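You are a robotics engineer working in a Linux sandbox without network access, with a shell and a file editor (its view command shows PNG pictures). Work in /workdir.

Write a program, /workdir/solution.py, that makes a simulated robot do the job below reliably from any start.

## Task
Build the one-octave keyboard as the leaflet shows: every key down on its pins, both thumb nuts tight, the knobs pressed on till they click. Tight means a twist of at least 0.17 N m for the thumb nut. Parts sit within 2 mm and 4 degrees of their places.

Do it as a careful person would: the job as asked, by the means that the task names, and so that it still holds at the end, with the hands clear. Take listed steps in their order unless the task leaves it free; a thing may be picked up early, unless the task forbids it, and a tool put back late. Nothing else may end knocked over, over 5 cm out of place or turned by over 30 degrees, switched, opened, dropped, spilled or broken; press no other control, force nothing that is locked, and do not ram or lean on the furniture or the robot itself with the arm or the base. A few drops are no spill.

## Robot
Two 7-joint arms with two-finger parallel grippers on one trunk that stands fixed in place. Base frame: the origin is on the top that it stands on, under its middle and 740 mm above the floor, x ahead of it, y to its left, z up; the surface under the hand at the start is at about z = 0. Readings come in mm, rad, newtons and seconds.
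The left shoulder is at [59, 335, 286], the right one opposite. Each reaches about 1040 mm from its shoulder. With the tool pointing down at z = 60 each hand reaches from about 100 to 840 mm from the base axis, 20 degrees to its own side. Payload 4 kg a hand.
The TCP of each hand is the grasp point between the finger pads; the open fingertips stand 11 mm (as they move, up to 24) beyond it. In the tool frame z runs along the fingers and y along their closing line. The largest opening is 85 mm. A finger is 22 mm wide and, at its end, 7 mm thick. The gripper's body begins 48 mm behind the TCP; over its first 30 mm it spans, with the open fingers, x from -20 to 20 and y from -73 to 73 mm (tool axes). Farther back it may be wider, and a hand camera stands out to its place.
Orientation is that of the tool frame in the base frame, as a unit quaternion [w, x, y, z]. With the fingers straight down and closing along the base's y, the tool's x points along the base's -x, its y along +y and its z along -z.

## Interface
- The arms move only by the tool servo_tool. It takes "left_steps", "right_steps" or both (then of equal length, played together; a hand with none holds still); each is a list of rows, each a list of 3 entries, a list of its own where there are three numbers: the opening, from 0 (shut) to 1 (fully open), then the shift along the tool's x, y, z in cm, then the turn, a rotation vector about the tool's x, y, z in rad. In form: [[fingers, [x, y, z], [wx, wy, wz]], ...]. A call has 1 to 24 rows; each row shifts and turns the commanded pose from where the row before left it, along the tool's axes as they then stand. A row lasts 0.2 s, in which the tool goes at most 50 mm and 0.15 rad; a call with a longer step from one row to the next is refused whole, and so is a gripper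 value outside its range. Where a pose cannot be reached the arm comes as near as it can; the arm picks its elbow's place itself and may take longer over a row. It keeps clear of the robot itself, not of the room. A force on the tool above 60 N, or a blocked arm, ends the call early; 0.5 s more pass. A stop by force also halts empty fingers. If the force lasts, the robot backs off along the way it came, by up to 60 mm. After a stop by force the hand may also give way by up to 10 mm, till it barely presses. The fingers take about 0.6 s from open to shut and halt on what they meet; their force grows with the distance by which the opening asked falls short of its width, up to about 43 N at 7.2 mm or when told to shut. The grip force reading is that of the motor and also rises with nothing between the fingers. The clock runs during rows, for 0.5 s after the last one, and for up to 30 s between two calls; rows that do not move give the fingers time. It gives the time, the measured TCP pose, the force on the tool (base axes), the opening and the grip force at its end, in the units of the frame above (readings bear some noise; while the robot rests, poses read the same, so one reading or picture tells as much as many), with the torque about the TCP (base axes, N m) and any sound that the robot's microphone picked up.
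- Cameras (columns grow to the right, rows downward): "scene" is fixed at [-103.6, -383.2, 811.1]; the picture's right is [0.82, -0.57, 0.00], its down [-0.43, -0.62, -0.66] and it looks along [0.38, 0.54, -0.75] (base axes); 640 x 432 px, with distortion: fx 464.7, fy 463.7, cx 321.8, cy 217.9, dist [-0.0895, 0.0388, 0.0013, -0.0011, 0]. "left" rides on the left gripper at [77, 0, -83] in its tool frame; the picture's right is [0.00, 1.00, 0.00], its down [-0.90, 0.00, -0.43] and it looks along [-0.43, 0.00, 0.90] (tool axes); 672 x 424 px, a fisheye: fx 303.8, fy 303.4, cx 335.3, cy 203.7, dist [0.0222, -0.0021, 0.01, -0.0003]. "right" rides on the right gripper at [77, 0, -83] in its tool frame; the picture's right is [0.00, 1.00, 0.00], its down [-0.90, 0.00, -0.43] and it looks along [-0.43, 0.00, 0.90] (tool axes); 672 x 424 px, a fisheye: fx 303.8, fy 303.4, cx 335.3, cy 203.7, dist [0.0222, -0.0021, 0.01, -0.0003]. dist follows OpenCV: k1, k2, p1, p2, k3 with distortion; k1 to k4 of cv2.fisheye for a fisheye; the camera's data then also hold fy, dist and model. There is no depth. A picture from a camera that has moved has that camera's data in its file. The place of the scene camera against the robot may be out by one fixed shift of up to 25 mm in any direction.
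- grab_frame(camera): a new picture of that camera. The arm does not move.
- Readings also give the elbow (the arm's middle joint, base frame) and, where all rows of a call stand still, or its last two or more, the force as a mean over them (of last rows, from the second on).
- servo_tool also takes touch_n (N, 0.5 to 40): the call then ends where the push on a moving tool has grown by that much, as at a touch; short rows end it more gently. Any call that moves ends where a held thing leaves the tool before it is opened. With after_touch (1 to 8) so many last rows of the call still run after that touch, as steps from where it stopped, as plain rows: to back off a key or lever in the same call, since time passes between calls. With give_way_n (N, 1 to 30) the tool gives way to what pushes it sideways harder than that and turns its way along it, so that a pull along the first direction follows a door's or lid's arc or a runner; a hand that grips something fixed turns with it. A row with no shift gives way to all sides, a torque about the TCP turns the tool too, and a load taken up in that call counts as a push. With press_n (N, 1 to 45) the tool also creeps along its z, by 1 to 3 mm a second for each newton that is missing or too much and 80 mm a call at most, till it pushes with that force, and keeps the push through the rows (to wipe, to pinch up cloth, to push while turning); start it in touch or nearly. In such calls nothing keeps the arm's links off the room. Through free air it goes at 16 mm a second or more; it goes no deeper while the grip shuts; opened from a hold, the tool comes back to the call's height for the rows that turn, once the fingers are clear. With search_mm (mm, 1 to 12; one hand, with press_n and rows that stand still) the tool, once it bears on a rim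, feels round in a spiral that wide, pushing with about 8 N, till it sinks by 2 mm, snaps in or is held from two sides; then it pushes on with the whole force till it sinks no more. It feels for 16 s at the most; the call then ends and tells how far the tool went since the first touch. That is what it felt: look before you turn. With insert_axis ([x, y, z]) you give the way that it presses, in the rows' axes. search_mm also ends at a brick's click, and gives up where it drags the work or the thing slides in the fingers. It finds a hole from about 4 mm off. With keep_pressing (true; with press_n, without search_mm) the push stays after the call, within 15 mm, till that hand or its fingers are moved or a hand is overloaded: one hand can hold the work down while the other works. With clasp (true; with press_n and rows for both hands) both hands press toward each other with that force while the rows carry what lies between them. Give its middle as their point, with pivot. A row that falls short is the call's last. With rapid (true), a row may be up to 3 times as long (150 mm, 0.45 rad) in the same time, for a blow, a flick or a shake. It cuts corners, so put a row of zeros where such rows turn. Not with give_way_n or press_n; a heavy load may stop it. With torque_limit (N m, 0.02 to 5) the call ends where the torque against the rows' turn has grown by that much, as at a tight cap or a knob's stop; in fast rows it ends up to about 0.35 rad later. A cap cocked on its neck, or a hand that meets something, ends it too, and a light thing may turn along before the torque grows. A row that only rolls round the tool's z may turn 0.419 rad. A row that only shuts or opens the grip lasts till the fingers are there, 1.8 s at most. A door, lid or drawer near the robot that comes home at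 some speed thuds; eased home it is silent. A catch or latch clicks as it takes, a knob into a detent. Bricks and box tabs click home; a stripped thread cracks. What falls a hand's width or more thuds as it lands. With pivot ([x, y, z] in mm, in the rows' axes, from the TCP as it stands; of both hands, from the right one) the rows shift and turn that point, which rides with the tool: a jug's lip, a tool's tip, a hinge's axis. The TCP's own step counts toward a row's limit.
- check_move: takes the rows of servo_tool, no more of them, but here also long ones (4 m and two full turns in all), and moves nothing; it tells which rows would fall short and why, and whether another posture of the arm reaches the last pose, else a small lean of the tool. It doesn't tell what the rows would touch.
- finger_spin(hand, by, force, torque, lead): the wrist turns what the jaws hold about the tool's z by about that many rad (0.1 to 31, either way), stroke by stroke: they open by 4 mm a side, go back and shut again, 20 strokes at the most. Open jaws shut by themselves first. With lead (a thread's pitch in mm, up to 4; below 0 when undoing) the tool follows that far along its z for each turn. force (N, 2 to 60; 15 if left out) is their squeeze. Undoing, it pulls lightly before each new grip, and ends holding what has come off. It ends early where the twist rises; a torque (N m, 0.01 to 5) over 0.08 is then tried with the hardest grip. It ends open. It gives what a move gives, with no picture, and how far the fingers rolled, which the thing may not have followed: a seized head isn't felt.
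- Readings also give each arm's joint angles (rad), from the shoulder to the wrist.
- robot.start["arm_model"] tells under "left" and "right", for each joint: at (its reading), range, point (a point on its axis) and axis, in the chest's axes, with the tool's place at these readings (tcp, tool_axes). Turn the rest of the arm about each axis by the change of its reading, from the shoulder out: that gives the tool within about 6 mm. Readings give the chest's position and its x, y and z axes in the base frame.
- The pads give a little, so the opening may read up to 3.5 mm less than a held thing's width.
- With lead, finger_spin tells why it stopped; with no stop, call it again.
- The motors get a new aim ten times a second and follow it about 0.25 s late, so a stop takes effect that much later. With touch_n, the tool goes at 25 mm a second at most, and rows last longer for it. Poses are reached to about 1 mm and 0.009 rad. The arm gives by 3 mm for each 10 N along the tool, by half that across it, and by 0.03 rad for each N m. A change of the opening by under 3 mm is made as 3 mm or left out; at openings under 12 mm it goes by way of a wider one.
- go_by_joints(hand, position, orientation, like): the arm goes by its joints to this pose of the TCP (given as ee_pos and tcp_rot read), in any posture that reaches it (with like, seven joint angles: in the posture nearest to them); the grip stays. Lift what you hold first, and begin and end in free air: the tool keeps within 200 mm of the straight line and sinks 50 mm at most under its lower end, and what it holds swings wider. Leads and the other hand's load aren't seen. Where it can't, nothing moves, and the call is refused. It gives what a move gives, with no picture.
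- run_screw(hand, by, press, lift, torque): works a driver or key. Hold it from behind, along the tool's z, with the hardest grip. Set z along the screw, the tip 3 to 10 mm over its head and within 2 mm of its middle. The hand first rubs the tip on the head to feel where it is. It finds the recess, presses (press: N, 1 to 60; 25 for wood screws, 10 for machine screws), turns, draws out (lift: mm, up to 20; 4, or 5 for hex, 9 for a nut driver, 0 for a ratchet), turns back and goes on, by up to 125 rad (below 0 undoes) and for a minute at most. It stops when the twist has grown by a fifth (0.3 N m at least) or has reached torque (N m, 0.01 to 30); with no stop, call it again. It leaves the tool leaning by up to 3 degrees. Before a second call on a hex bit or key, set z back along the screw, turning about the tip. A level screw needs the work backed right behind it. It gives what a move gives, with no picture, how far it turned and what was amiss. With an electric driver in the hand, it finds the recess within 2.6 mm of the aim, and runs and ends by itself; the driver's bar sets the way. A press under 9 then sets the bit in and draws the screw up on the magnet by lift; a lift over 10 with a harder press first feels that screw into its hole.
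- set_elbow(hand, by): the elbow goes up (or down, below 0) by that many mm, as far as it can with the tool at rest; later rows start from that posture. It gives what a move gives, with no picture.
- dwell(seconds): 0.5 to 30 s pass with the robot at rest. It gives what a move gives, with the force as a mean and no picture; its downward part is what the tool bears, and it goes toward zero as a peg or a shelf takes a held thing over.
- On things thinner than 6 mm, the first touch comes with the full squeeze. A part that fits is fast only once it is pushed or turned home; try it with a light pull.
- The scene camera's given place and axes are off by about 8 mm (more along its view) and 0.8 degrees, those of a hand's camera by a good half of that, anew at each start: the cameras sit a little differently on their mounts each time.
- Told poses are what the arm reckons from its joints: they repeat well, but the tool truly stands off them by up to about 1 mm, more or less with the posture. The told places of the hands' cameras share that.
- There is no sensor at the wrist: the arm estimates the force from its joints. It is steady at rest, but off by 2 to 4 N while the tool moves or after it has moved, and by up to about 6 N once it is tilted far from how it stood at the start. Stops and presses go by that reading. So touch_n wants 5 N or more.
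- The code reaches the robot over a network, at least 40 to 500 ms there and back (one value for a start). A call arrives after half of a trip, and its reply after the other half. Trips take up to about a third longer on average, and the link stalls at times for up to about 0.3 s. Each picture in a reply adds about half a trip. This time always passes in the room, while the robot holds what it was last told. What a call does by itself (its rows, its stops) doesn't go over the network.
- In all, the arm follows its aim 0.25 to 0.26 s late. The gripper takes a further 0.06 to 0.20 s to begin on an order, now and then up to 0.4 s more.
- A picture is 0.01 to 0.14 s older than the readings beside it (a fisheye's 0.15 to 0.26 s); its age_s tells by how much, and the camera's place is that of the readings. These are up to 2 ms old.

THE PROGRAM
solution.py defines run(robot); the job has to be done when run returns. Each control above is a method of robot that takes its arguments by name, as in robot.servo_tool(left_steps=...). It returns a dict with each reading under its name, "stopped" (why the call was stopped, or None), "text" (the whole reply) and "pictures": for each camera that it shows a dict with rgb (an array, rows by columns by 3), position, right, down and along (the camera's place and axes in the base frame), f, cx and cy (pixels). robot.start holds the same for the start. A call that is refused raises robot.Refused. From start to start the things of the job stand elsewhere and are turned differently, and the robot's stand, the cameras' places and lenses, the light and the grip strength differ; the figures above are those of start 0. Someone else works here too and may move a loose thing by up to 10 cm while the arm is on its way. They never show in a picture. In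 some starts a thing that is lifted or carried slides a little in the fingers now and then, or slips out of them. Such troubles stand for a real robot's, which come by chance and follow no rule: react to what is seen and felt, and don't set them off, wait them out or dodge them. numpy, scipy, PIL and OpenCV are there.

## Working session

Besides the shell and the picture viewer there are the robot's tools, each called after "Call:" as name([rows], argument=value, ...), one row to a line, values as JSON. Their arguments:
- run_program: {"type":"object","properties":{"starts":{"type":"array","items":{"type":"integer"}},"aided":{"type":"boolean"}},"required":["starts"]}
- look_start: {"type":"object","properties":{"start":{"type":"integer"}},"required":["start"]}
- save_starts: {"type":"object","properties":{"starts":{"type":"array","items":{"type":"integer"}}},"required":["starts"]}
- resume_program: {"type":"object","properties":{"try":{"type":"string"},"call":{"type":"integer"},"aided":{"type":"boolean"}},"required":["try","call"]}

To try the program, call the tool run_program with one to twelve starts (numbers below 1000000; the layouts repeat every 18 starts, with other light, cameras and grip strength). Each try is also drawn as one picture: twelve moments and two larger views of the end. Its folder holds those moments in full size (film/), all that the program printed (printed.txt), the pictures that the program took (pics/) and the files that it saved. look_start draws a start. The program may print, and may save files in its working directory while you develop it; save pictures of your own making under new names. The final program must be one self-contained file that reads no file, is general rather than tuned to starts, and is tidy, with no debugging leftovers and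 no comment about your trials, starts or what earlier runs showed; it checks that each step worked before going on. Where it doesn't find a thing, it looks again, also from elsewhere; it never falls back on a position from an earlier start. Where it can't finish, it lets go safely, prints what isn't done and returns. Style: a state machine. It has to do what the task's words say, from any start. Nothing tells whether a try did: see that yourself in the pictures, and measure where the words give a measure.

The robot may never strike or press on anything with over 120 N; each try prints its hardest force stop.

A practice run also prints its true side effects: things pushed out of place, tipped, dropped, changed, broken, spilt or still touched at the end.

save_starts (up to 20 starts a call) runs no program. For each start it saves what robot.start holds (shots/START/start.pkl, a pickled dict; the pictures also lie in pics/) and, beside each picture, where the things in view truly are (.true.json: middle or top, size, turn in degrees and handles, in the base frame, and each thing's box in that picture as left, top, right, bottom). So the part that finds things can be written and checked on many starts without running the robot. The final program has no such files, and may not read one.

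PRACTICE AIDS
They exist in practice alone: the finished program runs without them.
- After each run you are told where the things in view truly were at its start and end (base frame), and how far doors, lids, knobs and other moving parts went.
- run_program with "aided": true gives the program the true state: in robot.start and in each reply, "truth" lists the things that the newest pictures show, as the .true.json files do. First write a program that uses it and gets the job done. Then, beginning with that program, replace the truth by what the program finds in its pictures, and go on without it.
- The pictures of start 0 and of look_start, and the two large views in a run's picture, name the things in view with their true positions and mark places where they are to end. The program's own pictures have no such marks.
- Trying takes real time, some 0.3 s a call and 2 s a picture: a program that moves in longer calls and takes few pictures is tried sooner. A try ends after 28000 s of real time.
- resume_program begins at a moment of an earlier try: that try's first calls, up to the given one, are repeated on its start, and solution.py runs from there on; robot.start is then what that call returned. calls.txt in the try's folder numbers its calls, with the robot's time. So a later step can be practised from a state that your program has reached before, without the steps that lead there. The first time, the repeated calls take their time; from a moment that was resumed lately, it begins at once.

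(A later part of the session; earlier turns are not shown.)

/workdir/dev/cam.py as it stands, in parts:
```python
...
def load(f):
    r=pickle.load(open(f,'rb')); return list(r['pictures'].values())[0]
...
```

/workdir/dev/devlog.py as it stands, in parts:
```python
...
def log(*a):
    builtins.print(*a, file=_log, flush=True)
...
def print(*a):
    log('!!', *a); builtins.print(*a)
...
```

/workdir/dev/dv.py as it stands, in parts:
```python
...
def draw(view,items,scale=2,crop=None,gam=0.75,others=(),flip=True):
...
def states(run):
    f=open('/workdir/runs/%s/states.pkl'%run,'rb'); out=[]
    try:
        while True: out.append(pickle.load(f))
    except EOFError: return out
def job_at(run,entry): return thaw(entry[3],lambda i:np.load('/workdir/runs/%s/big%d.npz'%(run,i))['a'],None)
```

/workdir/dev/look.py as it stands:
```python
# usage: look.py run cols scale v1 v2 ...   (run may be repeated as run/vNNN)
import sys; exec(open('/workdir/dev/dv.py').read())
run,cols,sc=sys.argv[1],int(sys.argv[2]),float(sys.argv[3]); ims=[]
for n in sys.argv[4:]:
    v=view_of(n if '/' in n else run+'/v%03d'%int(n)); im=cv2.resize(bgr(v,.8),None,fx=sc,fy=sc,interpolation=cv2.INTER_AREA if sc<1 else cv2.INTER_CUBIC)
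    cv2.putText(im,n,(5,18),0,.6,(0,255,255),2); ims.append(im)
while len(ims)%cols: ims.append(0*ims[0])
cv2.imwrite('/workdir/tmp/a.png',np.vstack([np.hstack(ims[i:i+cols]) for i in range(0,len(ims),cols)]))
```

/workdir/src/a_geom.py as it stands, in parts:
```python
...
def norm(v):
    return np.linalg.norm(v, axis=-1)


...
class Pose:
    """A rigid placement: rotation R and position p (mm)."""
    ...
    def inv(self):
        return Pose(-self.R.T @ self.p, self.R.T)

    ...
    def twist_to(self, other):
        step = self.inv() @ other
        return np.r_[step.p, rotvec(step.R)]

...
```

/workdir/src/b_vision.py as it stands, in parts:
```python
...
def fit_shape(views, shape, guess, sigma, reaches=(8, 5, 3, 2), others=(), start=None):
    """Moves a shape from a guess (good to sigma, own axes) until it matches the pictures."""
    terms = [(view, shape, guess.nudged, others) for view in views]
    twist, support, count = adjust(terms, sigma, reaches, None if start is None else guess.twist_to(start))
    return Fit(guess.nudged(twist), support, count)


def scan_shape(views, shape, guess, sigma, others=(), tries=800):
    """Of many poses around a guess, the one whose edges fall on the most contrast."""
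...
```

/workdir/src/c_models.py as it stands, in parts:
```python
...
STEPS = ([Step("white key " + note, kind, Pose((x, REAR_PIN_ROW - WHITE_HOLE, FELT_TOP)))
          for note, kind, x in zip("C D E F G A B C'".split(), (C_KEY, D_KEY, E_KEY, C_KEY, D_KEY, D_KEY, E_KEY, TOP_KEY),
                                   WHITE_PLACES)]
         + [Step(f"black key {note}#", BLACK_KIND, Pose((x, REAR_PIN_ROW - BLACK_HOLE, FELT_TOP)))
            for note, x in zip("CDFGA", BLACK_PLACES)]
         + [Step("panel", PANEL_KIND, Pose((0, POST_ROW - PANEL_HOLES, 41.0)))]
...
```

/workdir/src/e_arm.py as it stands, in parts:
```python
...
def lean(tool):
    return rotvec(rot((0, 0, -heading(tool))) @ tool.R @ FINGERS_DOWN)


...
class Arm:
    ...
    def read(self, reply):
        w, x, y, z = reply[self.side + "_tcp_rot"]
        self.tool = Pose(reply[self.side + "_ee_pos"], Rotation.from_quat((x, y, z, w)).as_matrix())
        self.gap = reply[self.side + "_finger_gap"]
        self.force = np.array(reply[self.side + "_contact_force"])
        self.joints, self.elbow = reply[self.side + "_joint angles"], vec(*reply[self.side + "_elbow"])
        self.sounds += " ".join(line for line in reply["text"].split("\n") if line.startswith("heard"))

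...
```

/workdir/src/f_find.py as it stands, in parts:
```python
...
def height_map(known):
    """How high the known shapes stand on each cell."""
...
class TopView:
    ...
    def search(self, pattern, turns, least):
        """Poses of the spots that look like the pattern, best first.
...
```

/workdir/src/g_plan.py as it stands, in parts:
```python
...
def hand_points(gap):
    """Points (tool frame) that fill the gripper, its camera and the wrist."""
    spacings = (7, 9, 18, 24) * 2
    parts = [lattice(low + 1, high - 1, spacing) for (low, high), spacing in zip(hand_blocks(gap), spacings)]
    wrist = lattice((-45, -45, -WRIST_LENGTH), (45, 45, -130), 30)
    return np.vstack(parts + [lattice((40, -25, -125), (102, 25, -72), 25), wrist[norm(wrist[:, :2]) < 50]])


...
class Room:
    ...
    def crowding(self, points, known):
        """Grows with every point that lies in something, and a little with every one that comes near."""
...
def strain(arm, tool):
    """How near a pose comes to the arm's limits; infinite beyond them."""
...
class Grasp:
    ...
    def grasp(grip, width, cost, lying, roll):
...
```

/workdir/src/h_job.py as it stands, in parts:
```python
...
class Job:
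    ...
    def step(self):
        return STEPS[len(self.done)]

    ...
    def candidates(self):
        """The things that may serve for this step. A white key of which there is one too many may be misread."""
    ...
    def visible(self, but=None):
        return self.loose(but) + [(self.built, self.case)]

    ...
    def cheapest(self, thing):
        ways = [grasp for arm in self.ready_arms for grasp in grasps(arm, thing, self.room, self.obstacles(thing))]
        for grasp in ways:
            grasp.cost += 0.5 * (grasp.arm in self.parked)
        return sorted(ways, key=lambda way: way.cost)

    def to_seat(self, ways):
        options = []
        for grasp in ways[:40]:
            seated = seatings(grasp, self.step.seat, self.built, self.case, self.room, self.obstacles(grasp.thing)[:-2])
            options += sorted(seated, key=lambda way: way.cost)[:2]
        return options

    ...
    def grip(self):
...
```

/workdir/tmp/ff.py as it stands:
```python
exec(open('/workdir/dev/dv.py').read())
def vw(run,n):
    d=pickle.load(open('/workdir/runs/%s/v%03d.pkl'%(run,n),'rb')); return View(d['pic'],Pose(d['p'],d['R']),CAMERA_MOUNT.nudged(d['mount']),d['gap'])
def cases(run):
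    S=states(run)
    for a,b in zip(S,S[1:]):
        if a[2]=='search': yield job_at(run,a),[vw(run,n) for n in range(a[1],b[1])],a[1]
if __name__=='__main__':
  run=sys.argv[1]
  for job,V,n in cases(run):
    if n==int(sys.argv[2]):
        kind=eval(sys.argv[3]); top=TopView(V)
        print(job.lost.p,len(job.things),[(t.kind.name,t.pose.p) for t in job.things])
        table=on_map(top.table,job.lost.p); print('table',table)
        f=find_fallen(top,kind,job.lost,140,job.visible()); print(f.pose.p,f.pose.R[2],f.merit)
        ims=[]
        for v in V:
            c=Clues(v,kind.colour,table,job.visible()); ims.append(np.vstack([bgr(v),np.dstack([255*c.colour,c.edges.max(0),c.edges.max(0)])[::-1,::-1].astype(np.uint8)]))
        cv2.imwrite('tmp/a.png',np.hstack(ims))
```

View /workdir/tmp/a.png

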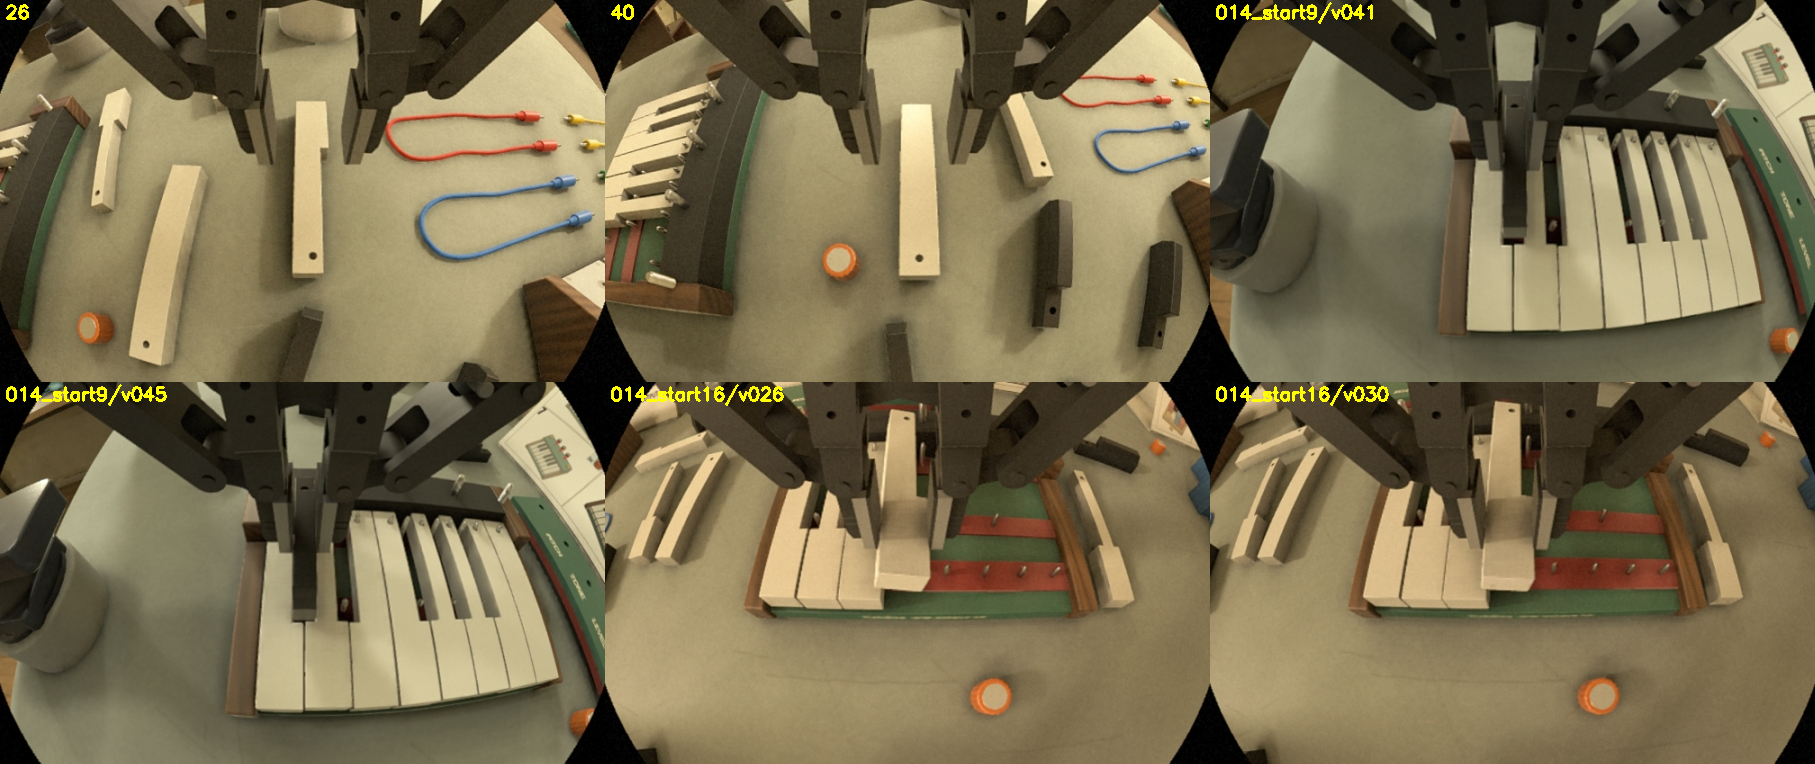

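```bash
cd /workdir && cat > tmp/k2.py <<'EOF'
exec(open('/workdir/tmp/ff.py').read().split("if __name__")[0])
ims=[]
for spec in sys.argv[1:]:
    run,n=spec.split(':'); n=int(n); S=states(run)
    for a,b in zip(S,S[1:]):
        if a[2]=='align' and a[1]==n:
            job=job_at(run,b); v=vw(run,n); kind=job.step.kind; pose=v.tool@job.held
            print(spec,'grip->held',job.grasp.grip.inv().twist_to(job.held)*[1,1,1,1e3,1e3,1e3], 'over seat',(job.case@job.step.seat).twist_to(pose)*[1,1,1,1e3,1e3,1e3],'lean',lean(v.tool))
            ims.append(draw(v,[(kind.shape,pose)],3,(pose(kind.middle),420,800),.5))
cv2.imwrite('tmp/a.png',np.hstack(ims))
EOF
python tmp/k2.py 014_start9:41 014_start9:45 014_start9:57 014_start16:26 014_start16:30
```

```text
014_start9:41 grip->held [  0.238   3.342  -0.869 -89.384   0.272  -0.547] over seat [  0.552   2.763  26.646 -90.452  -1.587   0.219] lean [0. 0. 0.]
014_start9:45 grip->held [  0.401   3.388  -0.999 -92.118   0.221  -4.86 ] over seat [-0.058  0.198 26.999 -2.851 -5.709 -2.812] lean [-0.004 -0.091  0.   ]
014_start9:57 grip->held [-0.1   -0.12   0.836 -6.265 -0.017  0.333] over seat [ 0.503 -0.443 27.348 -8.46   6.344  4.222] lean [-0.008 -0.001  0.   ]
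014_start16:26 grip->held [  0.491  -3.727   4.127 -30.809   0.832  -0.484] over seat [ -0.317  -3.197  31.256 -36.416  -2.107   2.032] lean [-0.004  0.006 -0.   ]
014_start16:30 grip->held [ 0.633 -1.6    5.455 51.904  1.479 -1.31 ] over seat [-0.586  0.308 27.514  4.292  3.519 -2.976] lean [0.001 0.048 0.   ]
```

View /workdir/tmp/a.png

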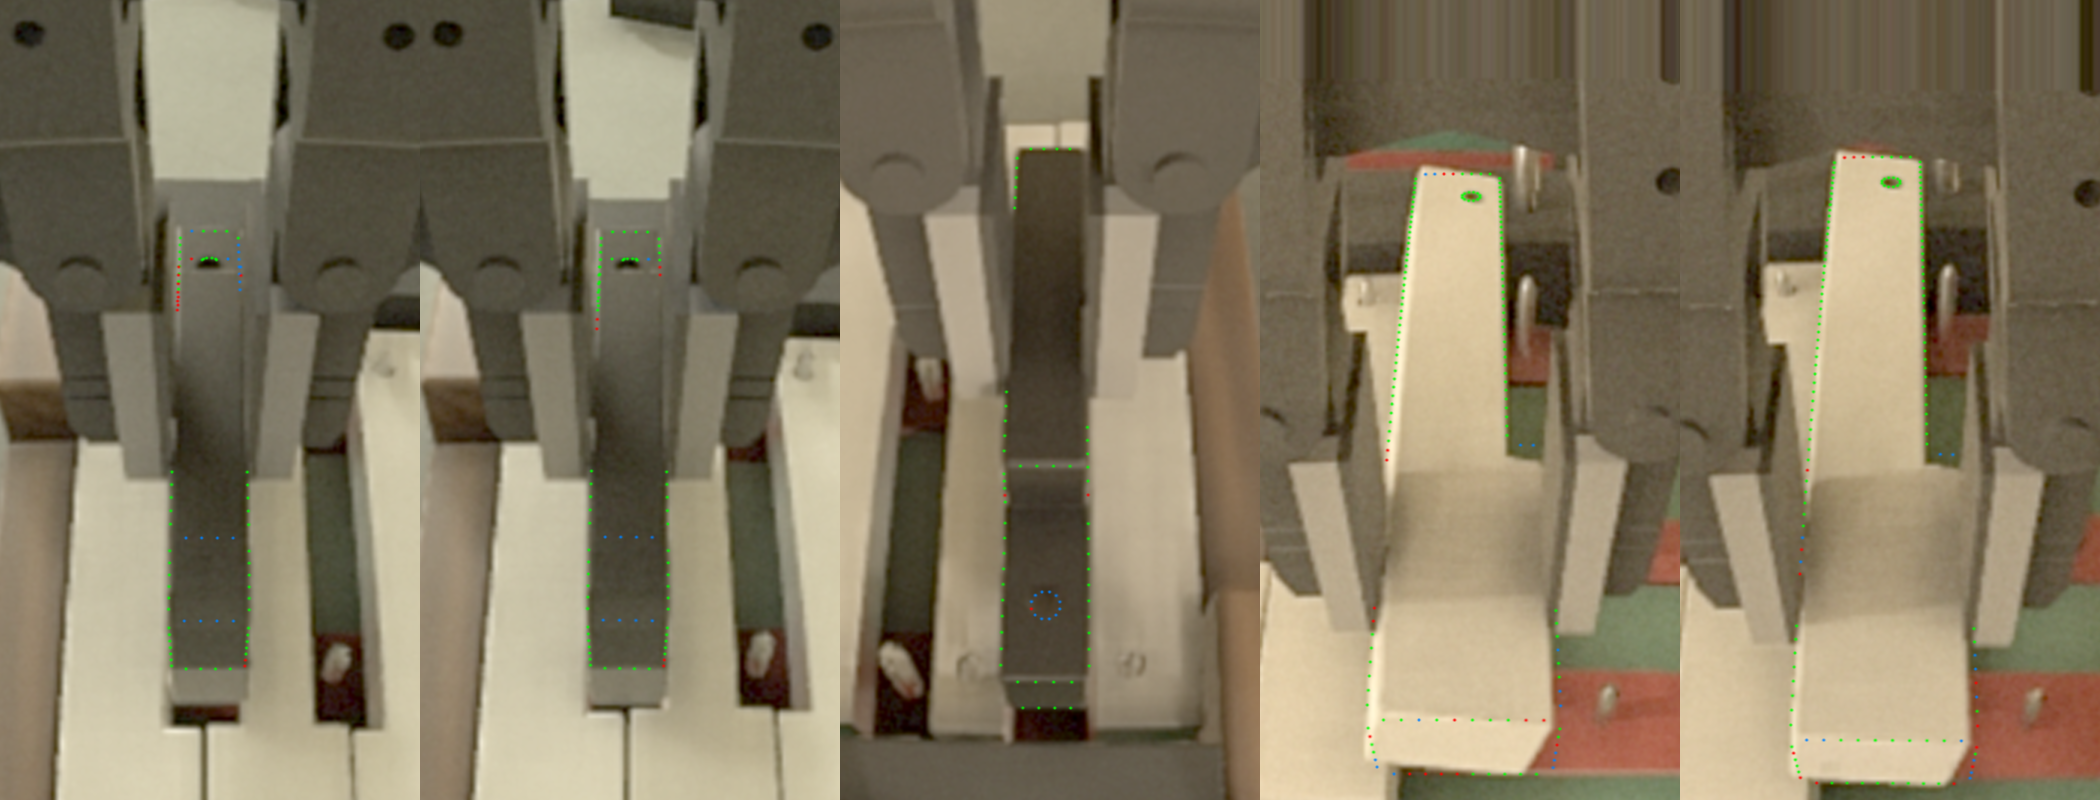

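```bash
cd /workdir && python - <<'EOF'
import re,glob,numpy as np
tot=0
for f in sorted(glob.glob('runs/014_start*/log.txt'))+['runs/013_start%d/log.txt'%s for s in (6,10,11)]:
    L=open(f).read().split('\n'); name=None; first=False
    for i,l in enumerate(L):
        if '>> chosen' in l: name=' '.join(l.split()[2:5]); first=True; gaps=[]
        m=re.search(r'gap ([\d.]+)/(\d+)',l)
        if m and name and int(m.group(2))>15: gaps.append(float(m.group(1)))
        if '>> held' in l and first:
            first=False; tot+=1
            t=np.array(l.split('[')[1].split(']')[0].split(),float)
            if np.linalg.norm(t[:3])>1.8 or np.linalg.norm(t[3:])>25:
                ins=[]
                for k in L[i:]:
                    if '>> chosen' in k: break
                    if '>> inserted' in k: ins.append(k.split()[2])
                print(f[5:-8],name,t.round(1),l.split(']')[1],gaps,ins)
print(tot)
EOF
```

```text
014_start12 black key F# [  0.1  -0.4   1.9 -14.3   0.5  -0.5]  0.78 0.59 [10.5, 10.5, 10.5, 10.5] ['2.41']
014_start12 left thumb nut [  1.3  -0.    1.9   0.1 -21.6   0. ]  0.79 0.38 [24.0, 24.0, 24.0] ['14.44', '7.81']
014_start12 pitch knob left [  0.2   0.   -0.9  -0.1 -34.8  -0. ]  0.90 0.61 [19.5, 19.5, 19.5, 19.5] ['1.39']
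014_start13 white key F [ -0.6  -2.2   4.3 -10.2  -0.8  -1.9]  0.63 0.44 [18.3, 18.3, 18.3, 18.3] ['22.77', '14.72', '7.96']
014_start13 black key D# [-0.1  0.3  1.8 13.  -0.2 -0.1]  0.84 0.53 [10.8, 10.4, 10.4, 10.4] ['3.35']
014_start13 black key F# [ 0.2 -2.4  3.7 -0.6 -0.   0.7]  0.73 0.62 [10.4, 10.4, 10.4, 10.4] ['1.49']
014_start13 pitch knob left [  0.1   0.    0.5   8.9 -29.2   0. ]  0.95 0.70 [20.0, 20.0, 20.0] ['2.18']
014_start14 white key F [-0.   0.5 -4.5 15.5 -0.  -1.3]  0.88 0.68 [16.6, 16.6, 16.6, 16.6] ['7.41']
014_start14 black key D# [ 0.2 -1.2  1.8  9.4  0.1  0.1]  0.77 0.63 [10.4, 10.4, 10.4, 10.4] ['3.21']
014_start14 black key G# [  0.2  -1.4   1.8 -20.3   0.2  -0.3]  0.81 0.70 [10.7, 10.4, 10.4, 10.4] ['3.26']
014_start14 black key A# [ -0.1  -1.4   1.9 -10.6   0.2  -0.5]  0.81 0.67 [10.7, 10.4, 10.4] ['2.97']
014_start14 pitch knob right [-0.5  0.1 -0.2 -2.6 33.6  0. ]  0.93 0.67 [19.6, 19.6, 19.6] ['1.61']
014_start16 white key F [  0.5  -3.8   3.9 -33.6   0.8  -0.5]  0.80 0.55 [23.2, 23.2, 23.2] ['20.42', '21.13', '11.31', '12.35', '10.87']
014_start16 white key F [ 0.2  2.9 10.9 -0.1  0.4 -3.4]  0.52 0.34 [18.4, 18.4, 18.4] ['31.17', '23.19', '9.13']
014_start16 black key C# [  0.2  -1.3   2.8 -14.6  -0.    1.6]  0.91 0.69 [10.9, 10.4, 10.4, 10.4] ['2.46']
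014_start17 level knob left [  0.6  -0.2  -0.6  15.8 -27.    0. ]  0.85 0.47 [19.7, 19.7, 19.7, 19.7] ['0.51']
014_start4 black key F# [  0.   -1.5   2.  -18.8   0.    0.7]  0.88 0.75 [10.4, 10.4, 10.4, 10.4] ['19.56', '19.44', '20.42', '3.35']
014_start4 black key G# [ 0.  -1.3  2.3 -7.6  0.2 -0.2]  0.86 0.72 [10.4, 10.4, 10.4, 10.4] ['3.12']
014_start5 black key C# [  0.3  -1.1   3.  -12.9   0.2   0.9]  0.91 0.76 [10.4, 10.4, 10.4] ['2.69']
014_start9 black key C# [  0.2   3.4  -0.8 -91.1   0.3  -0.6]  0.66 0.56 [10.7, 10.4, 10.4, 10.4] ['18.27', '17.65', '17.60', '17.57', '17.54']
013_start6 white key C [-0.1 -0.  -2.5 51.5 -0.1 -1.7]  0.89 0.68 [16.8, 16.8, 16.8, 16.8] ['0.25']
013_start6 black key C# [ 0.  -1.2  1.4 -1.8 -0.3  0.5]  0.95 0.74 [10.8, 10.4, 10.4] ['1.81']
013_start6 black key F# [-0.  -1.4  1.6 -9.9 -0.1 -0.6]  0.83 0.63 [10.4, 10.4, 10.4, 10.4] ['2.02']
013_start6 level knob right [  0.8   0.1  -2.1   0.3 -33.3   0. ]  1.00 0.71 [20.0, 20.0, 20.0] ['0.12']
013_start10 white key D [-0.1  0.9 -1.4 47.6 -0.1 -1.9]  0.98 0.84 [11.2, 11.2, 11.2] ['2.15']
013_start10 black key A# [  0.2   1.2   1.2 -56.9   0.3  -0.4]  0.81 0.60 [10.8, 10.4, 10.4, 10.4] ['3.18']
013_start10 panel left <panel [-0.2 -0.1 -4.8  0.2 75.2 -3.2]  0.81 0.71 [58.0, 58.0, 58.0] ['1.36']
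013_start11 white key B [ -0.2   7.9  -2.5 109.9  -0.3  -1.8]  0.60 0.37 [16.8, 16.8, 16.8, 16.8] ['19.90', '2.10']
013_start11 black key D# [ -0.2  -2.5   2.2 -21.2  -0.7  -0.4]  0.70 0.53 [10.8, 10.8, 10.8] ['5.02']
013_start11 black key G# [ -0.   -1.5   1.4 -14.4   0.    0.5]  0.72 0.51 [10.8, 10.8, 10.8, 10.8] ['3.64']
013_start11 black key G# [ 0.1  0.4  0.  30.4  0.3  0.8]  0.93 0.78 [10.5, 10.5, 10.5, 10.5] ['27.63', '28.04', '28.27', '28.27', '28.07']
207
```

```bash
cd /workdir && grep -h "chosen white key F" runs/014_start1[36]/log.txt | tr -s ' ' | cut -c1-200; cat > tmp/k3.py <<'EOF'
exec(open('/workdir/tmp/ff.py').read().split("if __name__")[0])
import pickle
D=[]
for run in sys.argv[1:]:
    S=states(run)
    for p,a,b in zip(S,S[1:],S[2:]):
        if a[2]=='align' and p[2]=='carry':
            job=job_at(run,a); v=vw(run,a[1]); kind=job.step.kind
            D.append((run,a[1],job.step.name,job.held.p,job.held.R,job.grasp.width,job.grasp.rest is None))
pickle.dump(D,open('tmp/held.pkl','wb')); print(len(D))
EOF
python tmp/k3.py $(cd runs; ls -d 014_start{4,5,9,12,13,14,16,17} 013_start{6,10,11}); cat > tmp/k4.py <<'EOF'
exec(open('/workdir/tmp/ff.py').read().split("if __name__")[0])
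D=pickle.load(open('tmp/held.pkl','rb')); K={s.name:s.kind for s in STEPS}; k3=[1,1,1,1e3,1e3,1e3]
np.set_printoptions(precision=1)
for run,n,name,p,R,w,seat in D:
    if sys.argv[1] in name:
        v=vw(run,n); kind=K[name]; guess=v.tool@Pose(p,R); closing=abs(guess.R.T@v.tool.R[:,1])
        def doubt(slide, turn): return np.r_[0.3 + slide * (1 - closing) * (1, 1, 0.6), 0.003 + turn * closing]
        start = scan_shape([v], kind.shape, guess, doubt(3, 0.04) * (1, 1, 1, 1, 1, 0))
        wide = fit_shape([v], kind.shape, guess, doubt(5, 0.08), (4, 3, 2, 2), start=start)
        narrow = fit_shape([v], kind.shape, guess, doubt(0.8, 0.012), (5, 3, 2, 2))
        print(run[1:3],run[9:],n,'F' if guess.inv()(v.camera.p)[1]<0 else 'R',(guess.twist_to(narrow.pose)*k3)[1:4],'%.2f'%narrow.support,(guess.twist_to(wide.pose)*k3)[1:4],'%.2f'%wide.support,'W' if wide.support>narrow.support+.06 else '')
EOF
python tmp/k4.py black | sort -k4,4 -s
```

```text
 >> chosen white key F left <white key0 [ 329.54 -352.72 -0.65] yaw -92.5 up [0. 0. 1.] m0.60> grip [-3. 15. 33.] lean [-0.36 -0. ] open 35 rel 7 cost 2.86
 >> chosen white key F left <white key0 [ 307.31 -350.78 0.35] yaw -95.9 up [0. 0. 1.] m0.76> grip [ 0. -38. 33.] lean [-0.2 -0. ] open 38 rel 7 cost 2.05
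 >> chosen white key F right <white key0 [ 309.99 -350.94 0.07] yaw -95.8 up [-0. 0. 1.] m0.81> grip [-3. 15. 33.] lean [0.36 0. ] open 35 rel 7 cost 2.44
207
13 10 44 F [0.2 0.4 2.8] 0.86 [-0.4  1.2 -1.3] 0.91 
13 10 50 F [-0.2  0.1  1. ] 0.80 [-0.8  0.7 15. ] 0.83 
13 11 56 F [-0.3  0.1  2.1] 0.55 [ -2.5   2.2 -21.2] 0.70 W
13 11 59 F [0.3 0.4 4.1] 0.80 [0.  0.8 1.8] 0.80 
13 11 62 F [-0.4 -0.   2.8] 0.63 [ -1.5   1.5 -14.7] 0.72 W
13 11 71 F [-0.   0.2  8.1] 0.84 [ 0.4  0.  30.4] 0.93 W
13 11 91 F [-0.2  0.4  3.8] 0.84 [ 0.1 -0.4 34.3] 0.83 
13 6 45 F [-0.2  0.3  7.1] 0.86 [-1.2  1.4 -1.8] 0.95 W
13 6 51 F [0.  0.2 1.3] 0.76 [-1.4  1.6 -9.8] 0.83 W
13 6 61 F [0.1 0.4 1.5] 0.77 [-1.1  1.8 -7. ] 0.75 
14 12 41 F [-0.4  0.2  2.9] 0.84 [-1.1  0.8 19.6] 0.77 
14 12 47 F [0.4 0.1 6.3] 0.71 [ -0.4   1.9 -14.3] 0.78 W
14 12 50 F [-0.6  0.3 -5.6] 0.80 [-1.6  2.4 -9.6] 0.85 
14 13 43 F [ -0.3  -0.1 -10.4] 0.80 [-0.9  2.  -2.3] 0.85 
14 13 49 F [-1.   0.   1.7] 0.57 [-2.4  3.7 -0.6] 0.73 W
14 13 52 F [-0.1  0.7  5. ] 0.80 [-0.4  1.1  1.4] 0.80 
14 14 48 F [-0.2  0.4 -4.4] 0.84 [ -1.1   1.3 -16.8] 0.87 
14 14 51 F [-0.1  0.2 -2.6] 0.71 [-1.2  1.8  9.4] 0.77 W
14 14 57 F [ 0.1  0.3 -2.2] 0.71 [ -1.4   1.8 -20.3] 0.81 W
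14 14 60 F [0.1 0.1 4.1] 0.74 [ -1.5   1.9 -11.1] 0.81 W
14 16 59 F [-0.   0.6 13.2] 0.71 [ -1.3   2.8 -14.6] 0.91 W
14 16 71 F [-0.7  0.7 -2.1] 0.72 [-0.6  1.9  1.3] 0.74 
14 17 64 F [-0.4  0.1  3.4] 0.62 [-0.3  1.2 23.3] 0.70 W
14 17 67 F [ 0.2 -0.1  0.4] 0.67 [ 1.2  0.1 34. ] 0.68 
14 4 41 F [-0.3  0.3  1.3] 0.87 [-1.2  1.3  8.1] 0.90 
14 4 47 F [ 0.   0.2 -2.2] 0.81 [ -1.5   2.  -18.8] 0.88 W
14 4 53 F [-0.3 -0.  -8.9] 0.72 [-1.3  2.3 -7.6] 0.86 W
14 5 41 F [0.7 0.9 6.3] 0.78 [ -1.1   3.  -12.9] 0.91 W
14 5 50 F [ 0.  -0.4 -2.6] 0.74 [ 1.6 -0.7 15. ] 0.76 
14 9 41 F [-0.6  0.5  4.8] 0.57 [  3.4  -0.7 -91.1] 0.66 W
13 10 41 R [ 0.1 -0.3 -5.9] 0.84 [-0.  -0.5 -8.6] 0.83 
13 10 47 R [ 0.2  0.1 -5.1] 0.89 [ 0.1  0.1 -7.4] 0.89 
13 10 53 R [ 0.3  0.3 -5.9] 0.74 [  1.2   1.2 -56.9] 0.81 W
13 11 46 R [ 0.1  0.5 -7.7] 0.87 [ 0.7  1.8 14.2] 0.86 
13 11 49 R [ 0.1  0.3 -0.2] 0.84 [0.8 1.1 9.7] 0.87 
13 6 48 R [-0.1  0.2 -7.9] 0.93 [ -0.1   0.4 -12.3] 0.93 
13 6 58 R [-0.1 -0.2 -3. ] 0.79 [ -0.7   0.1 -30.8] 0.82 
14 12 44 R [ 0.1  0.1 -7.5] 0.78 [ -1.8   1.9 -88.8] 0.74 
14 12 53 R [ 0.1  0.  -1.5] 0.81 [ 0.2  2.2 -9.4] 0.77 
14 13 46 R [-0.2  0.2 -1.3] 0.77 [ 0.3  1.8 13. ] 0.84 W
14 13 55 R [ 0.2 -0.1  4.3] 0.45 [ 0.3 -0.2  9.1] 0.45 
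14 14 54 R [0.1 0.2 6.9] 0.73 [0.9 2.8 8.5] 0.82 W
14 16 62 R [-0.1  0.5 -3.7] 0.82 [ 0.   0.7 -3.7] 0.82 
14 16 65 R [-0.1  0.4 -2.6] 0.55 [0.7 1.3 7.4] 0.60 
14 16 68 R [ 0.3  0.5 -3.2] 0.62 [ 1.   1.4 18.1] 0.66 
14 17 58 R [ 0.2  0.6 -6.4] 0.86 [-0.7  0.1  2.7] 0.82 
14 17 61 R [ 0.2  0.5 -8.6] 0.94 [  0.3   0.7 -10.6] 0.94 
14 17 70 R [ 0.1  0.3 -9.9] 0.83 [-0.7 -0.   3.7] 0.89 
14 4 44 R [ 0.4  0.  -2.9] 0.84 [  1.6   1.1 -12.4] 0.85 
14 4 56 R [0.2 0.1 1. ] 0.87 [0.2 0.1 2.1] 0.87 
14 5 44 R [ 0.2 -0.1 -6.9] 0.77 [  0.1  -0.3 -10. ] 0.77 
14 5 47 R [-0.  -0.1 -5.3] 0.85 [ -0.4  -0.5 -14.1] 0.85 
14 5 53 R [-0.1 -0.3  3. ] 0.78 [ -1.3  -0.2 -30.9] 0.70 
14 9 57 R [ 0.1  0.5 -8.2] 0.80 [-0.6  0.1  2.5] 0.80 
14 9 60 R [-0.5 -0.  -0.8] 0.86 [-0.6 -0.2 -3.3] 0.86 
14 9 63 R [-0.3  0.   2. ] 0.85 [-0.3 -0.   1.8] 0.85 
14 9 66 R [ -0.    0.2 -11.9] 0.82 [-0.7 -0.2  5.7] 0.78 
14 9 69 R [0.4 0.1 6.1] 0.63 [ 0.6  0.4 19.1] 0.64 
```

```bash
cd /workdir && grep -H "chosen" runs/014_start*/log.txt runs/013_start{6,10,11}/log.txt | awk '{for(i=1;i<=NF;i++) if($i=="cost") c=$(i+1); if(c>1.6) print}' | sed -e 's/runs.0//' -e 's/.log.txt: *>> chosen//' -e 's/<[a-z0-9 ]*//' -e 's/up \[[^]]*\]//' | tr -s ' ' | cut -c1-170; grep -A8 "chosen white key F" runs/014_start13/log.txt | grep look;  python dev/look.py 014_start13 3 0.9 25 014_start16/v025 014_start16/v041
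```

```text
14_start12 black key A# left [505.18 285.5 -1.28] yaw -111.4 m0.46> grip [ 0. -20. 44.] lean [0.2 0. ] open 26 rel 3 cost 1.99
14_start12 panel left [438.15 51.19 17.21] yaw -91.9 m0.62> grip [-24. 0. 21.] lean [-0. -0.] open 66 rel 0 cost 24.44
14_start13 white key F left [ 329.54 -352.72 -0.65] yaw -92.5 m0.60> grip [-3. 15. 33.] lean [-0.36 -0. ] open 35 rel 7 cost 2.86
14_start13 black key A# left [506.06 360.54 1.03] yaw -162.3 m0.48> grip [ 0. -6. 44.] lean [-0.2 0. ] open 20 rel 3 cost 2.75
14_start13 panel left [480.4 -20.44 17.13] yaw -90.0 m0.64> grip [-24. 0. 21.] lean [ 0. -0.] open 66 rel 0 cost 23.45
14_start16 white key F left [ 307.31 -350.78 0.35] yaw -95.9 m0.76> grip [ 0. -38. 33.] lean [-0.2 -0. ] open 38 rel 7 cost 2.05
14_start16 white key F right [ 309.99 -350.94 0.07] yaw -95.8 m0.81> grip [-3. 15. 33.] lean [0.36 0. ] open 35 rel 7 cost 2.44
14_start16 black key G# right [247.82 305.17 -0.17] yaw -85.2 m0.67> grip [ 0. -20. 44.] lean [-0. 0.] open 18 rel 3 cost 5.44
14_start16 black key A# right [609.33 304.26 -0.86] yaw 143.1 m0.56> grip [ 0. 11. 46.] lean [0.2 0.5] open 26 rel 5 cost 7.10
14_start16 panel right [484.11 54.64 17.19] yaw -90.3 m0.66> grip [-24. 0. 21.] lean [0. 0.] open 66 rel 0 cost 23.19
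14_start17 panel left [480.46 -15.48 16.74] yaw -86.5 m0.67> grip [-24. 0. 21.] lean [-0. 0.] open 66 rel 0 cost 20.87
14_start17 level knob left [ 127.76 -301.7 -0.19] yaw -0.0 m0.55> grip [ 9. 5. 29.] lean [ 0. -0.75] open 28 rel 0 cost 4.61
14_start4 panel left [477.04 -7.48 16.99] yaw -85.4 m0.51> grip [-24. 0. 21.] lean [-0. 0.] open 66 rel 0 cost 18.48
14_start5 panel left [486.53 -22.72 17.32] yaw -89.5 m0.72> grip [24. 0. 21.] lean [-0. -0.] open 66 rel 2 cost 23.94
14_start9 white key A left [420.28 386.88 0.06] yaw 75.5 m0.57> grip [ 0. -3. 33.] lean [-0.2 0. ] open 21 rel 3 cost 3.06
14_start9 black key A# right [155.06 154.23 0.66] yaw 136.8 m0.62> grip [ 0. -20. 44.] lean [-0.2 0. ] open 20 rel 3 cost 5.49
13_start6 panel left [475.62 -8.27 17.46] yaw -85.9 m0.64> grip [-24. 0. 21.] lean [-0. 0.] open 66 rel 0 cost 12.74
13_start6 level knob right [ 511.82 -151.29 0.51] yaw -0.0 m0.51> grip [-9. -5. 29.] lean [-0. 0.75] open 34 rel 0 cost 4.44
13_start10 panel left [479.68 -19.64 17.9 ] yaw -90.0 m0.70> grip [-24. 0. 21.] lean [-0. -0.] open 66 rel 0 cost 25.71
13_start11 black key D# left [209.38 -52.48 16.68] yaw -0.9 m0.59> grip [ 0. -6. 44.] lean [-0.1 -0.02] open 18 rel 3 cost 3.80
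13_start11 black key D# left [209.66 -51.34 17.07] yaw -0.5 m0.59> grip [ 0. -4. 46.] lean [ 0.1 -0.27] open 20 rel 4 cost 6.18
13_start11 black key G# left [278.89 -53.92 40.41] yaw -170.8 m0.46> grip [13. 0. 3.] lean [-0. -0.46] open 85 rel 0 cost 50.04 -> [354.1 150.1 5.3] yaw -135.0 up [1. 0. 
13_start11 black key G# left [280.79 -53.82 35.39] yaw -161.2 m0.46> grip [-0. 0. 2.] lean [ 0.01 -0.05] open 85 rel 0 cost 64.31 -> [ 214. -252. 28.] yaw 0.0 up [-0. 0. 
13_start11 black key G# left [276.92 -53.37 34.97] yaw -155.1 m0.46> grip [-0. 0. 2.] lean [-0.01 0.05] open 85 rel 0 cost 116.60 -> [ 214. -252. 28.] yaw 0.0 up [-0. 0. 
13_start11 black key G# left [589.3 227.31 0.42] yaw 42.0 m0.46> grip [ 0. -1. 46.] lean [0. 0.5] open 24 rel 5 cost 2.74
#147 look v025
```

View /workdir/tmp/a.png

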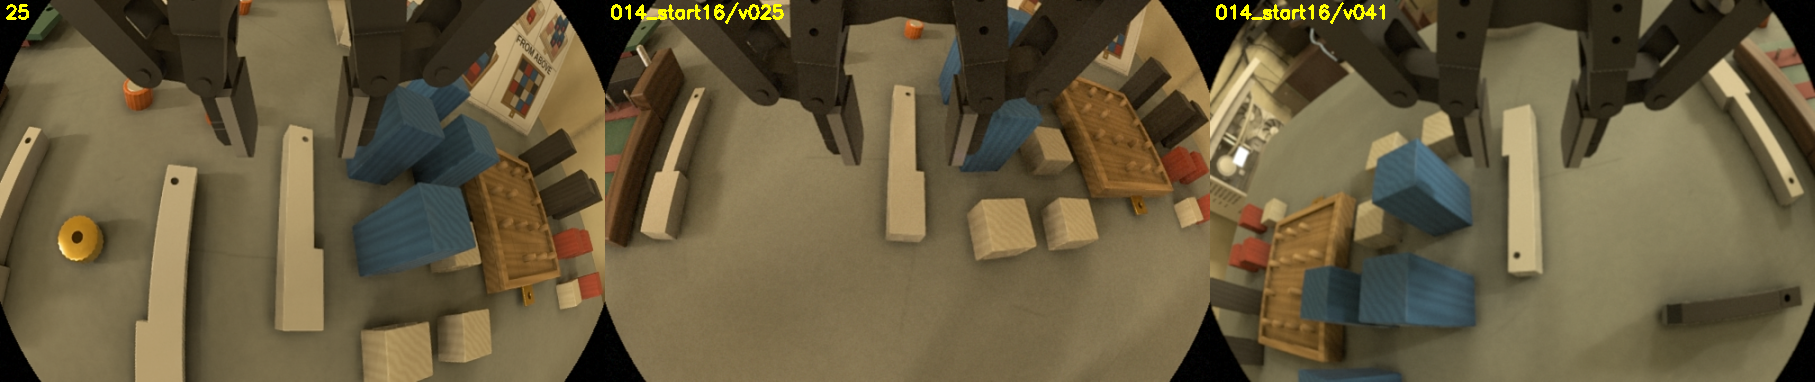

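```bash
cd /workdir && for s in 4 5 9 12 13 14 16 17; do f=runs/014_start$s/log.txt; echo "$s calib $(grep -o 'calibrated [0-9.]*' $f | cut -d' ' -f2 | xargs) checks $(grep -c ' check ' $f) gobyj $(grep -c go_by $f) refused $(grep -c REFUSED $f) oor $(grep -v ' check ' $f | grep -c 'out of reach') arms $(grep -o 'chosen.* \(left\|right\) <' $f | sed 's/.* \(.\)[a-z]* <$/\1/' | tr -d '\n')"; done; grep -E " check |chosen|go_by" runs/014_start16/log.txt | sed -e 's/row [0-9, ]*(/(/' -e 's/<[a-z0-9 ]*//' -e "s/{'pos.*} t=/t=/" | tr -s ' ' | cut -c1-150 | awk '/chosen/{if(n>1)print "  ... x" n; n=0; print substr($0,1,60); next} {n++; if(n==1 || /go_by/)print}' | head -50
```

```text
4 calib 0.88 0.88 checks 19 gobyj 5 refused 0 oor 0 arms lllllllrrrllllrrrlll
5 calib 0.84 0.86 checks 19 gobyj 4 refused 0 oor 0 arms llllllrrrrlllllrrrl
9 calib 0.85 0.84 checks 19 gobyj 3 refused 0 oor 0 arms lllllllllrrrrrrrrrrrr
12 calib 0.86 0.88 checks 20 gobyj 6 refused 0 oor 0 arms lllllrrrrrlllllllrr
13 calib 0.87 0.88 checks 19 gobyj 4 refused 0 oor 0 arms lllllllrrrlllllllrr
14 calib 0.85 0.87 checks 19 gobyj 4 refused 0 oor 0 arms lllrrrrllllllrrrrrrl
16 calib 0.84 0.87 checks 19 gobyj 4 refused 0 oor 0 arms llllrrrllllrrrrrrrrr
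17 calib 0.85 0.82 checks 25 gobyj 1 refused 0 oor 0 arms lllrrrrrrrrrrlllllrrrl
#3 r go_by_joints t=8.9 [182.4, -647.2, 299.8] F [-0.6, -1.8, -0.4] gap 85.1/0 J [-1.3 0.1 -0.1 1.8 0. 1.3 2.5] 
#47 r go_by_joints t=81.8 [182.4, -647.2, 298.9] F [-0.2, -0.2, 1.5] gap 85.1/0 J [-1.3 0.1 -0.1 1.8 0. 1.3 -0.9] 
  ... x2
 >> chosen white key C left [ 288.89 -217.27 0.5 ] yaw -92.1
== check (0 done) real 369 cpu 59
 >> chosen white key D left [290.6 137.6 -0.68] yaw -86.9 up
== check (1 done) real 416 cpu 61
 >> chosen white key E left [ 296.52 -288.04 0.49] yaw -89.4
== check (2 done) real 465 cpu 63
 >> chosen white key F left [ 307.31 -350.78 0.35] yaw -95.9
 >> chosen white key F right [ 309.99 -350.94 0.07] yaw -95.
== check (3 done) real 751 cpu 93
 >> chosen white key G right [332.95 240.63 0.2 ] yaw -80.2 
== check (4 done) real 814 cpu 95
 >> chosen white key A right [ 308.37 -176.25 0.1 ] yaw -90.
== check (5 done) real 875 cpu 96
#325 r go_by_joints t=533.8 [185.8, -648.2, 299.6] F [0.6, 0.0, -0.6] gap 40.0/0 J [-1.3 0.1 -0.2 1.8 0. 1.3 -0.9] 
  ... x2
 >> chosen white key B left [434.23 294.19 0.35] yaw -171.1 
== check (6 done) real 952 cpu 98
 >> chosen white key C' left [333.01 185.7 -0.1 ] yaw -89.5 
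== check (7 done) real 1007 cpu 99
 >> chosen black key C# left [ 419.91 -239.84 -0.19] yaw -9.
== check (8 done) real 1079 cpu 103
 >> chosen black key D# left [513.36 257.45 -0.12] yaw -115.
== check (9 done) real 1147 cpu 107
 >> chosen black key F# right [ 80.78 147.45 -0.26] yaw 111.
== check (10 done) real 1219 cpu 111
 >> chosen black key G# right [247.82 305.17 -0.17] yaw -85.
== check (11 done) real 1269 cpu 113
 >> chosen black key A# right [609.33 304.26 -0.86] yaw 143.
== check (12 done) real 1341 cpu 115
 >> chosen panel right [484.11 54.64 17.19] yaw -90.3 up [-0
== check (13 done) real 1392 cpu 117
 >> chosen left thumb nut right [ 562.83 -296.49 0.46] yaw 0
== check (14 done) real 1964 cpu 120
 >> chosen right thumb nut right [ 503.1 -253.29 0.22] yaw 0
== check (15 done) real 2546 cpu 122
 >> chosen pitch knob right [ 483.03 -376.96 0.88] yaw 0.0 u
== check (16 done) real 2611 cpu 126
 >> chosen tone knob right [ 473.74 -155.66 0.34] yaw -0.0 u
== check (17 done) real 2663 cpu 129
 >> chosen level knob right [187.4 -71.29 0.04] yaw -0.0 up 
== check (18 done) real 2738 cpu 132
#732 r go_by_joints t=1551.0 [184.5, -646.9, 300.1] F [2.5, 0.7, 1.4] gap 84.8/0 J [-1.2 0.1 -0. 1.8 0. 1.3 -0.9] 
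```

```bash
cd /workdir && cat > tmp/k5.py <<'EOF'
exec(open('/workdir/tmp/ff.py').read().split("if __name__")[0])
run,nd=sys.argv[1],int(sys.argv[2])
for a in states(run):
    if a[2]=='choose':
        job=job_at(run,a)
        if len(job.done)==nd: break
for t in job.candidates():
    print(t.pose.p.round(),round(math.degrees(t.pose.yaw)))
    ways=job.cheapest(t)
    for arm in job.arms:
        for w in [w for w in ways if w.arm is arm][:2]:
            s=job.to_seat([w]); tool=t.pose@w.take
            print('  ',arm.side,w.grip.p.round(),lean(tool)[:2].round(2),'cost %.2f strain %.2f clutter %.2f'%(w.cost,strain(arm,tool),job.room.crowding(tool(hand_points(w.opening)),[])),[round(x.cost,2) for x in s])
h=job.room.heights; k=height_map(job.visible())
im=np.dstack([np.clip(k*6,0,255),np.clip(k*6,0,255)*0+np.clip((h>0)*60+h*0,0,255),np.clip(h*2,0,255)]).astype(np.uint8)
cv2.imwrite('tmp/a.png',cv2.resize(im.transpose(1,0,2)[::-1,::-1],None,fx=1.5,fy=1.5,interpolation=0))
EOF
python tmp/k5.py 014_start16 11; python - <<'EOF'
import cv2,numpy as np,glob
a=cv2.imread('/workdir/tmp/a.png'); f=sorted(glob.glob('/workdir/runs/014_start16/film/*'))
b=cv2.imread(f[4]); b=cv2.resize(b,None,fx=a.shape[0]/b.shape[0],fy=a.shape[0]/b.shape[0]); cv2.imwrite('/workdir/tmp/a.png',np.hstack([a,b]))
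EOF
```

```text
[248. 305.  -0.] -85
   left [ -0. -22.  46.] [-0.   -0.25] cost 6.86 strain 0.98 clutter 3.68 [np.float64(7.14)]
   left [ -0. -22.  46.] [ 0.36 -0.25] cost 6.91 strain 0.86 clutter 2.06 [np.float64(7.19)]
   right [  0. -20.  44.] [ 0. -0.] cost 5.25 strain 0.00 clutter 4.55 [np.float64(5.44)]
   right [  0. -20.  44.] [-0.  0.] cost 5.25 strain 0.00 clutter 4.55 [np.float64(5.44)]
[609. 304.  -1.] 143
   left [ 0. 11. 46.] [-0.  -0.5] cost 7.71 strain 0.00 clutter 4.21 [np.float64(8.27)]
   left [-0.  4. 46.] [-0.2  -0.25] cost 7.84 strain 0.00 clutter 4.34 [np.float64(8.35)]
   right [ 0. 11. 46.] [0.2 0.5] cost 6.62 strain 0.00 clutter 3.02 [np.float64(7.1)]
   right [ 0. 11. 46.] [0.35 0.49] cost 7.19 strain 0.00 clutter 2.39 [np.float64(7.67)]
```

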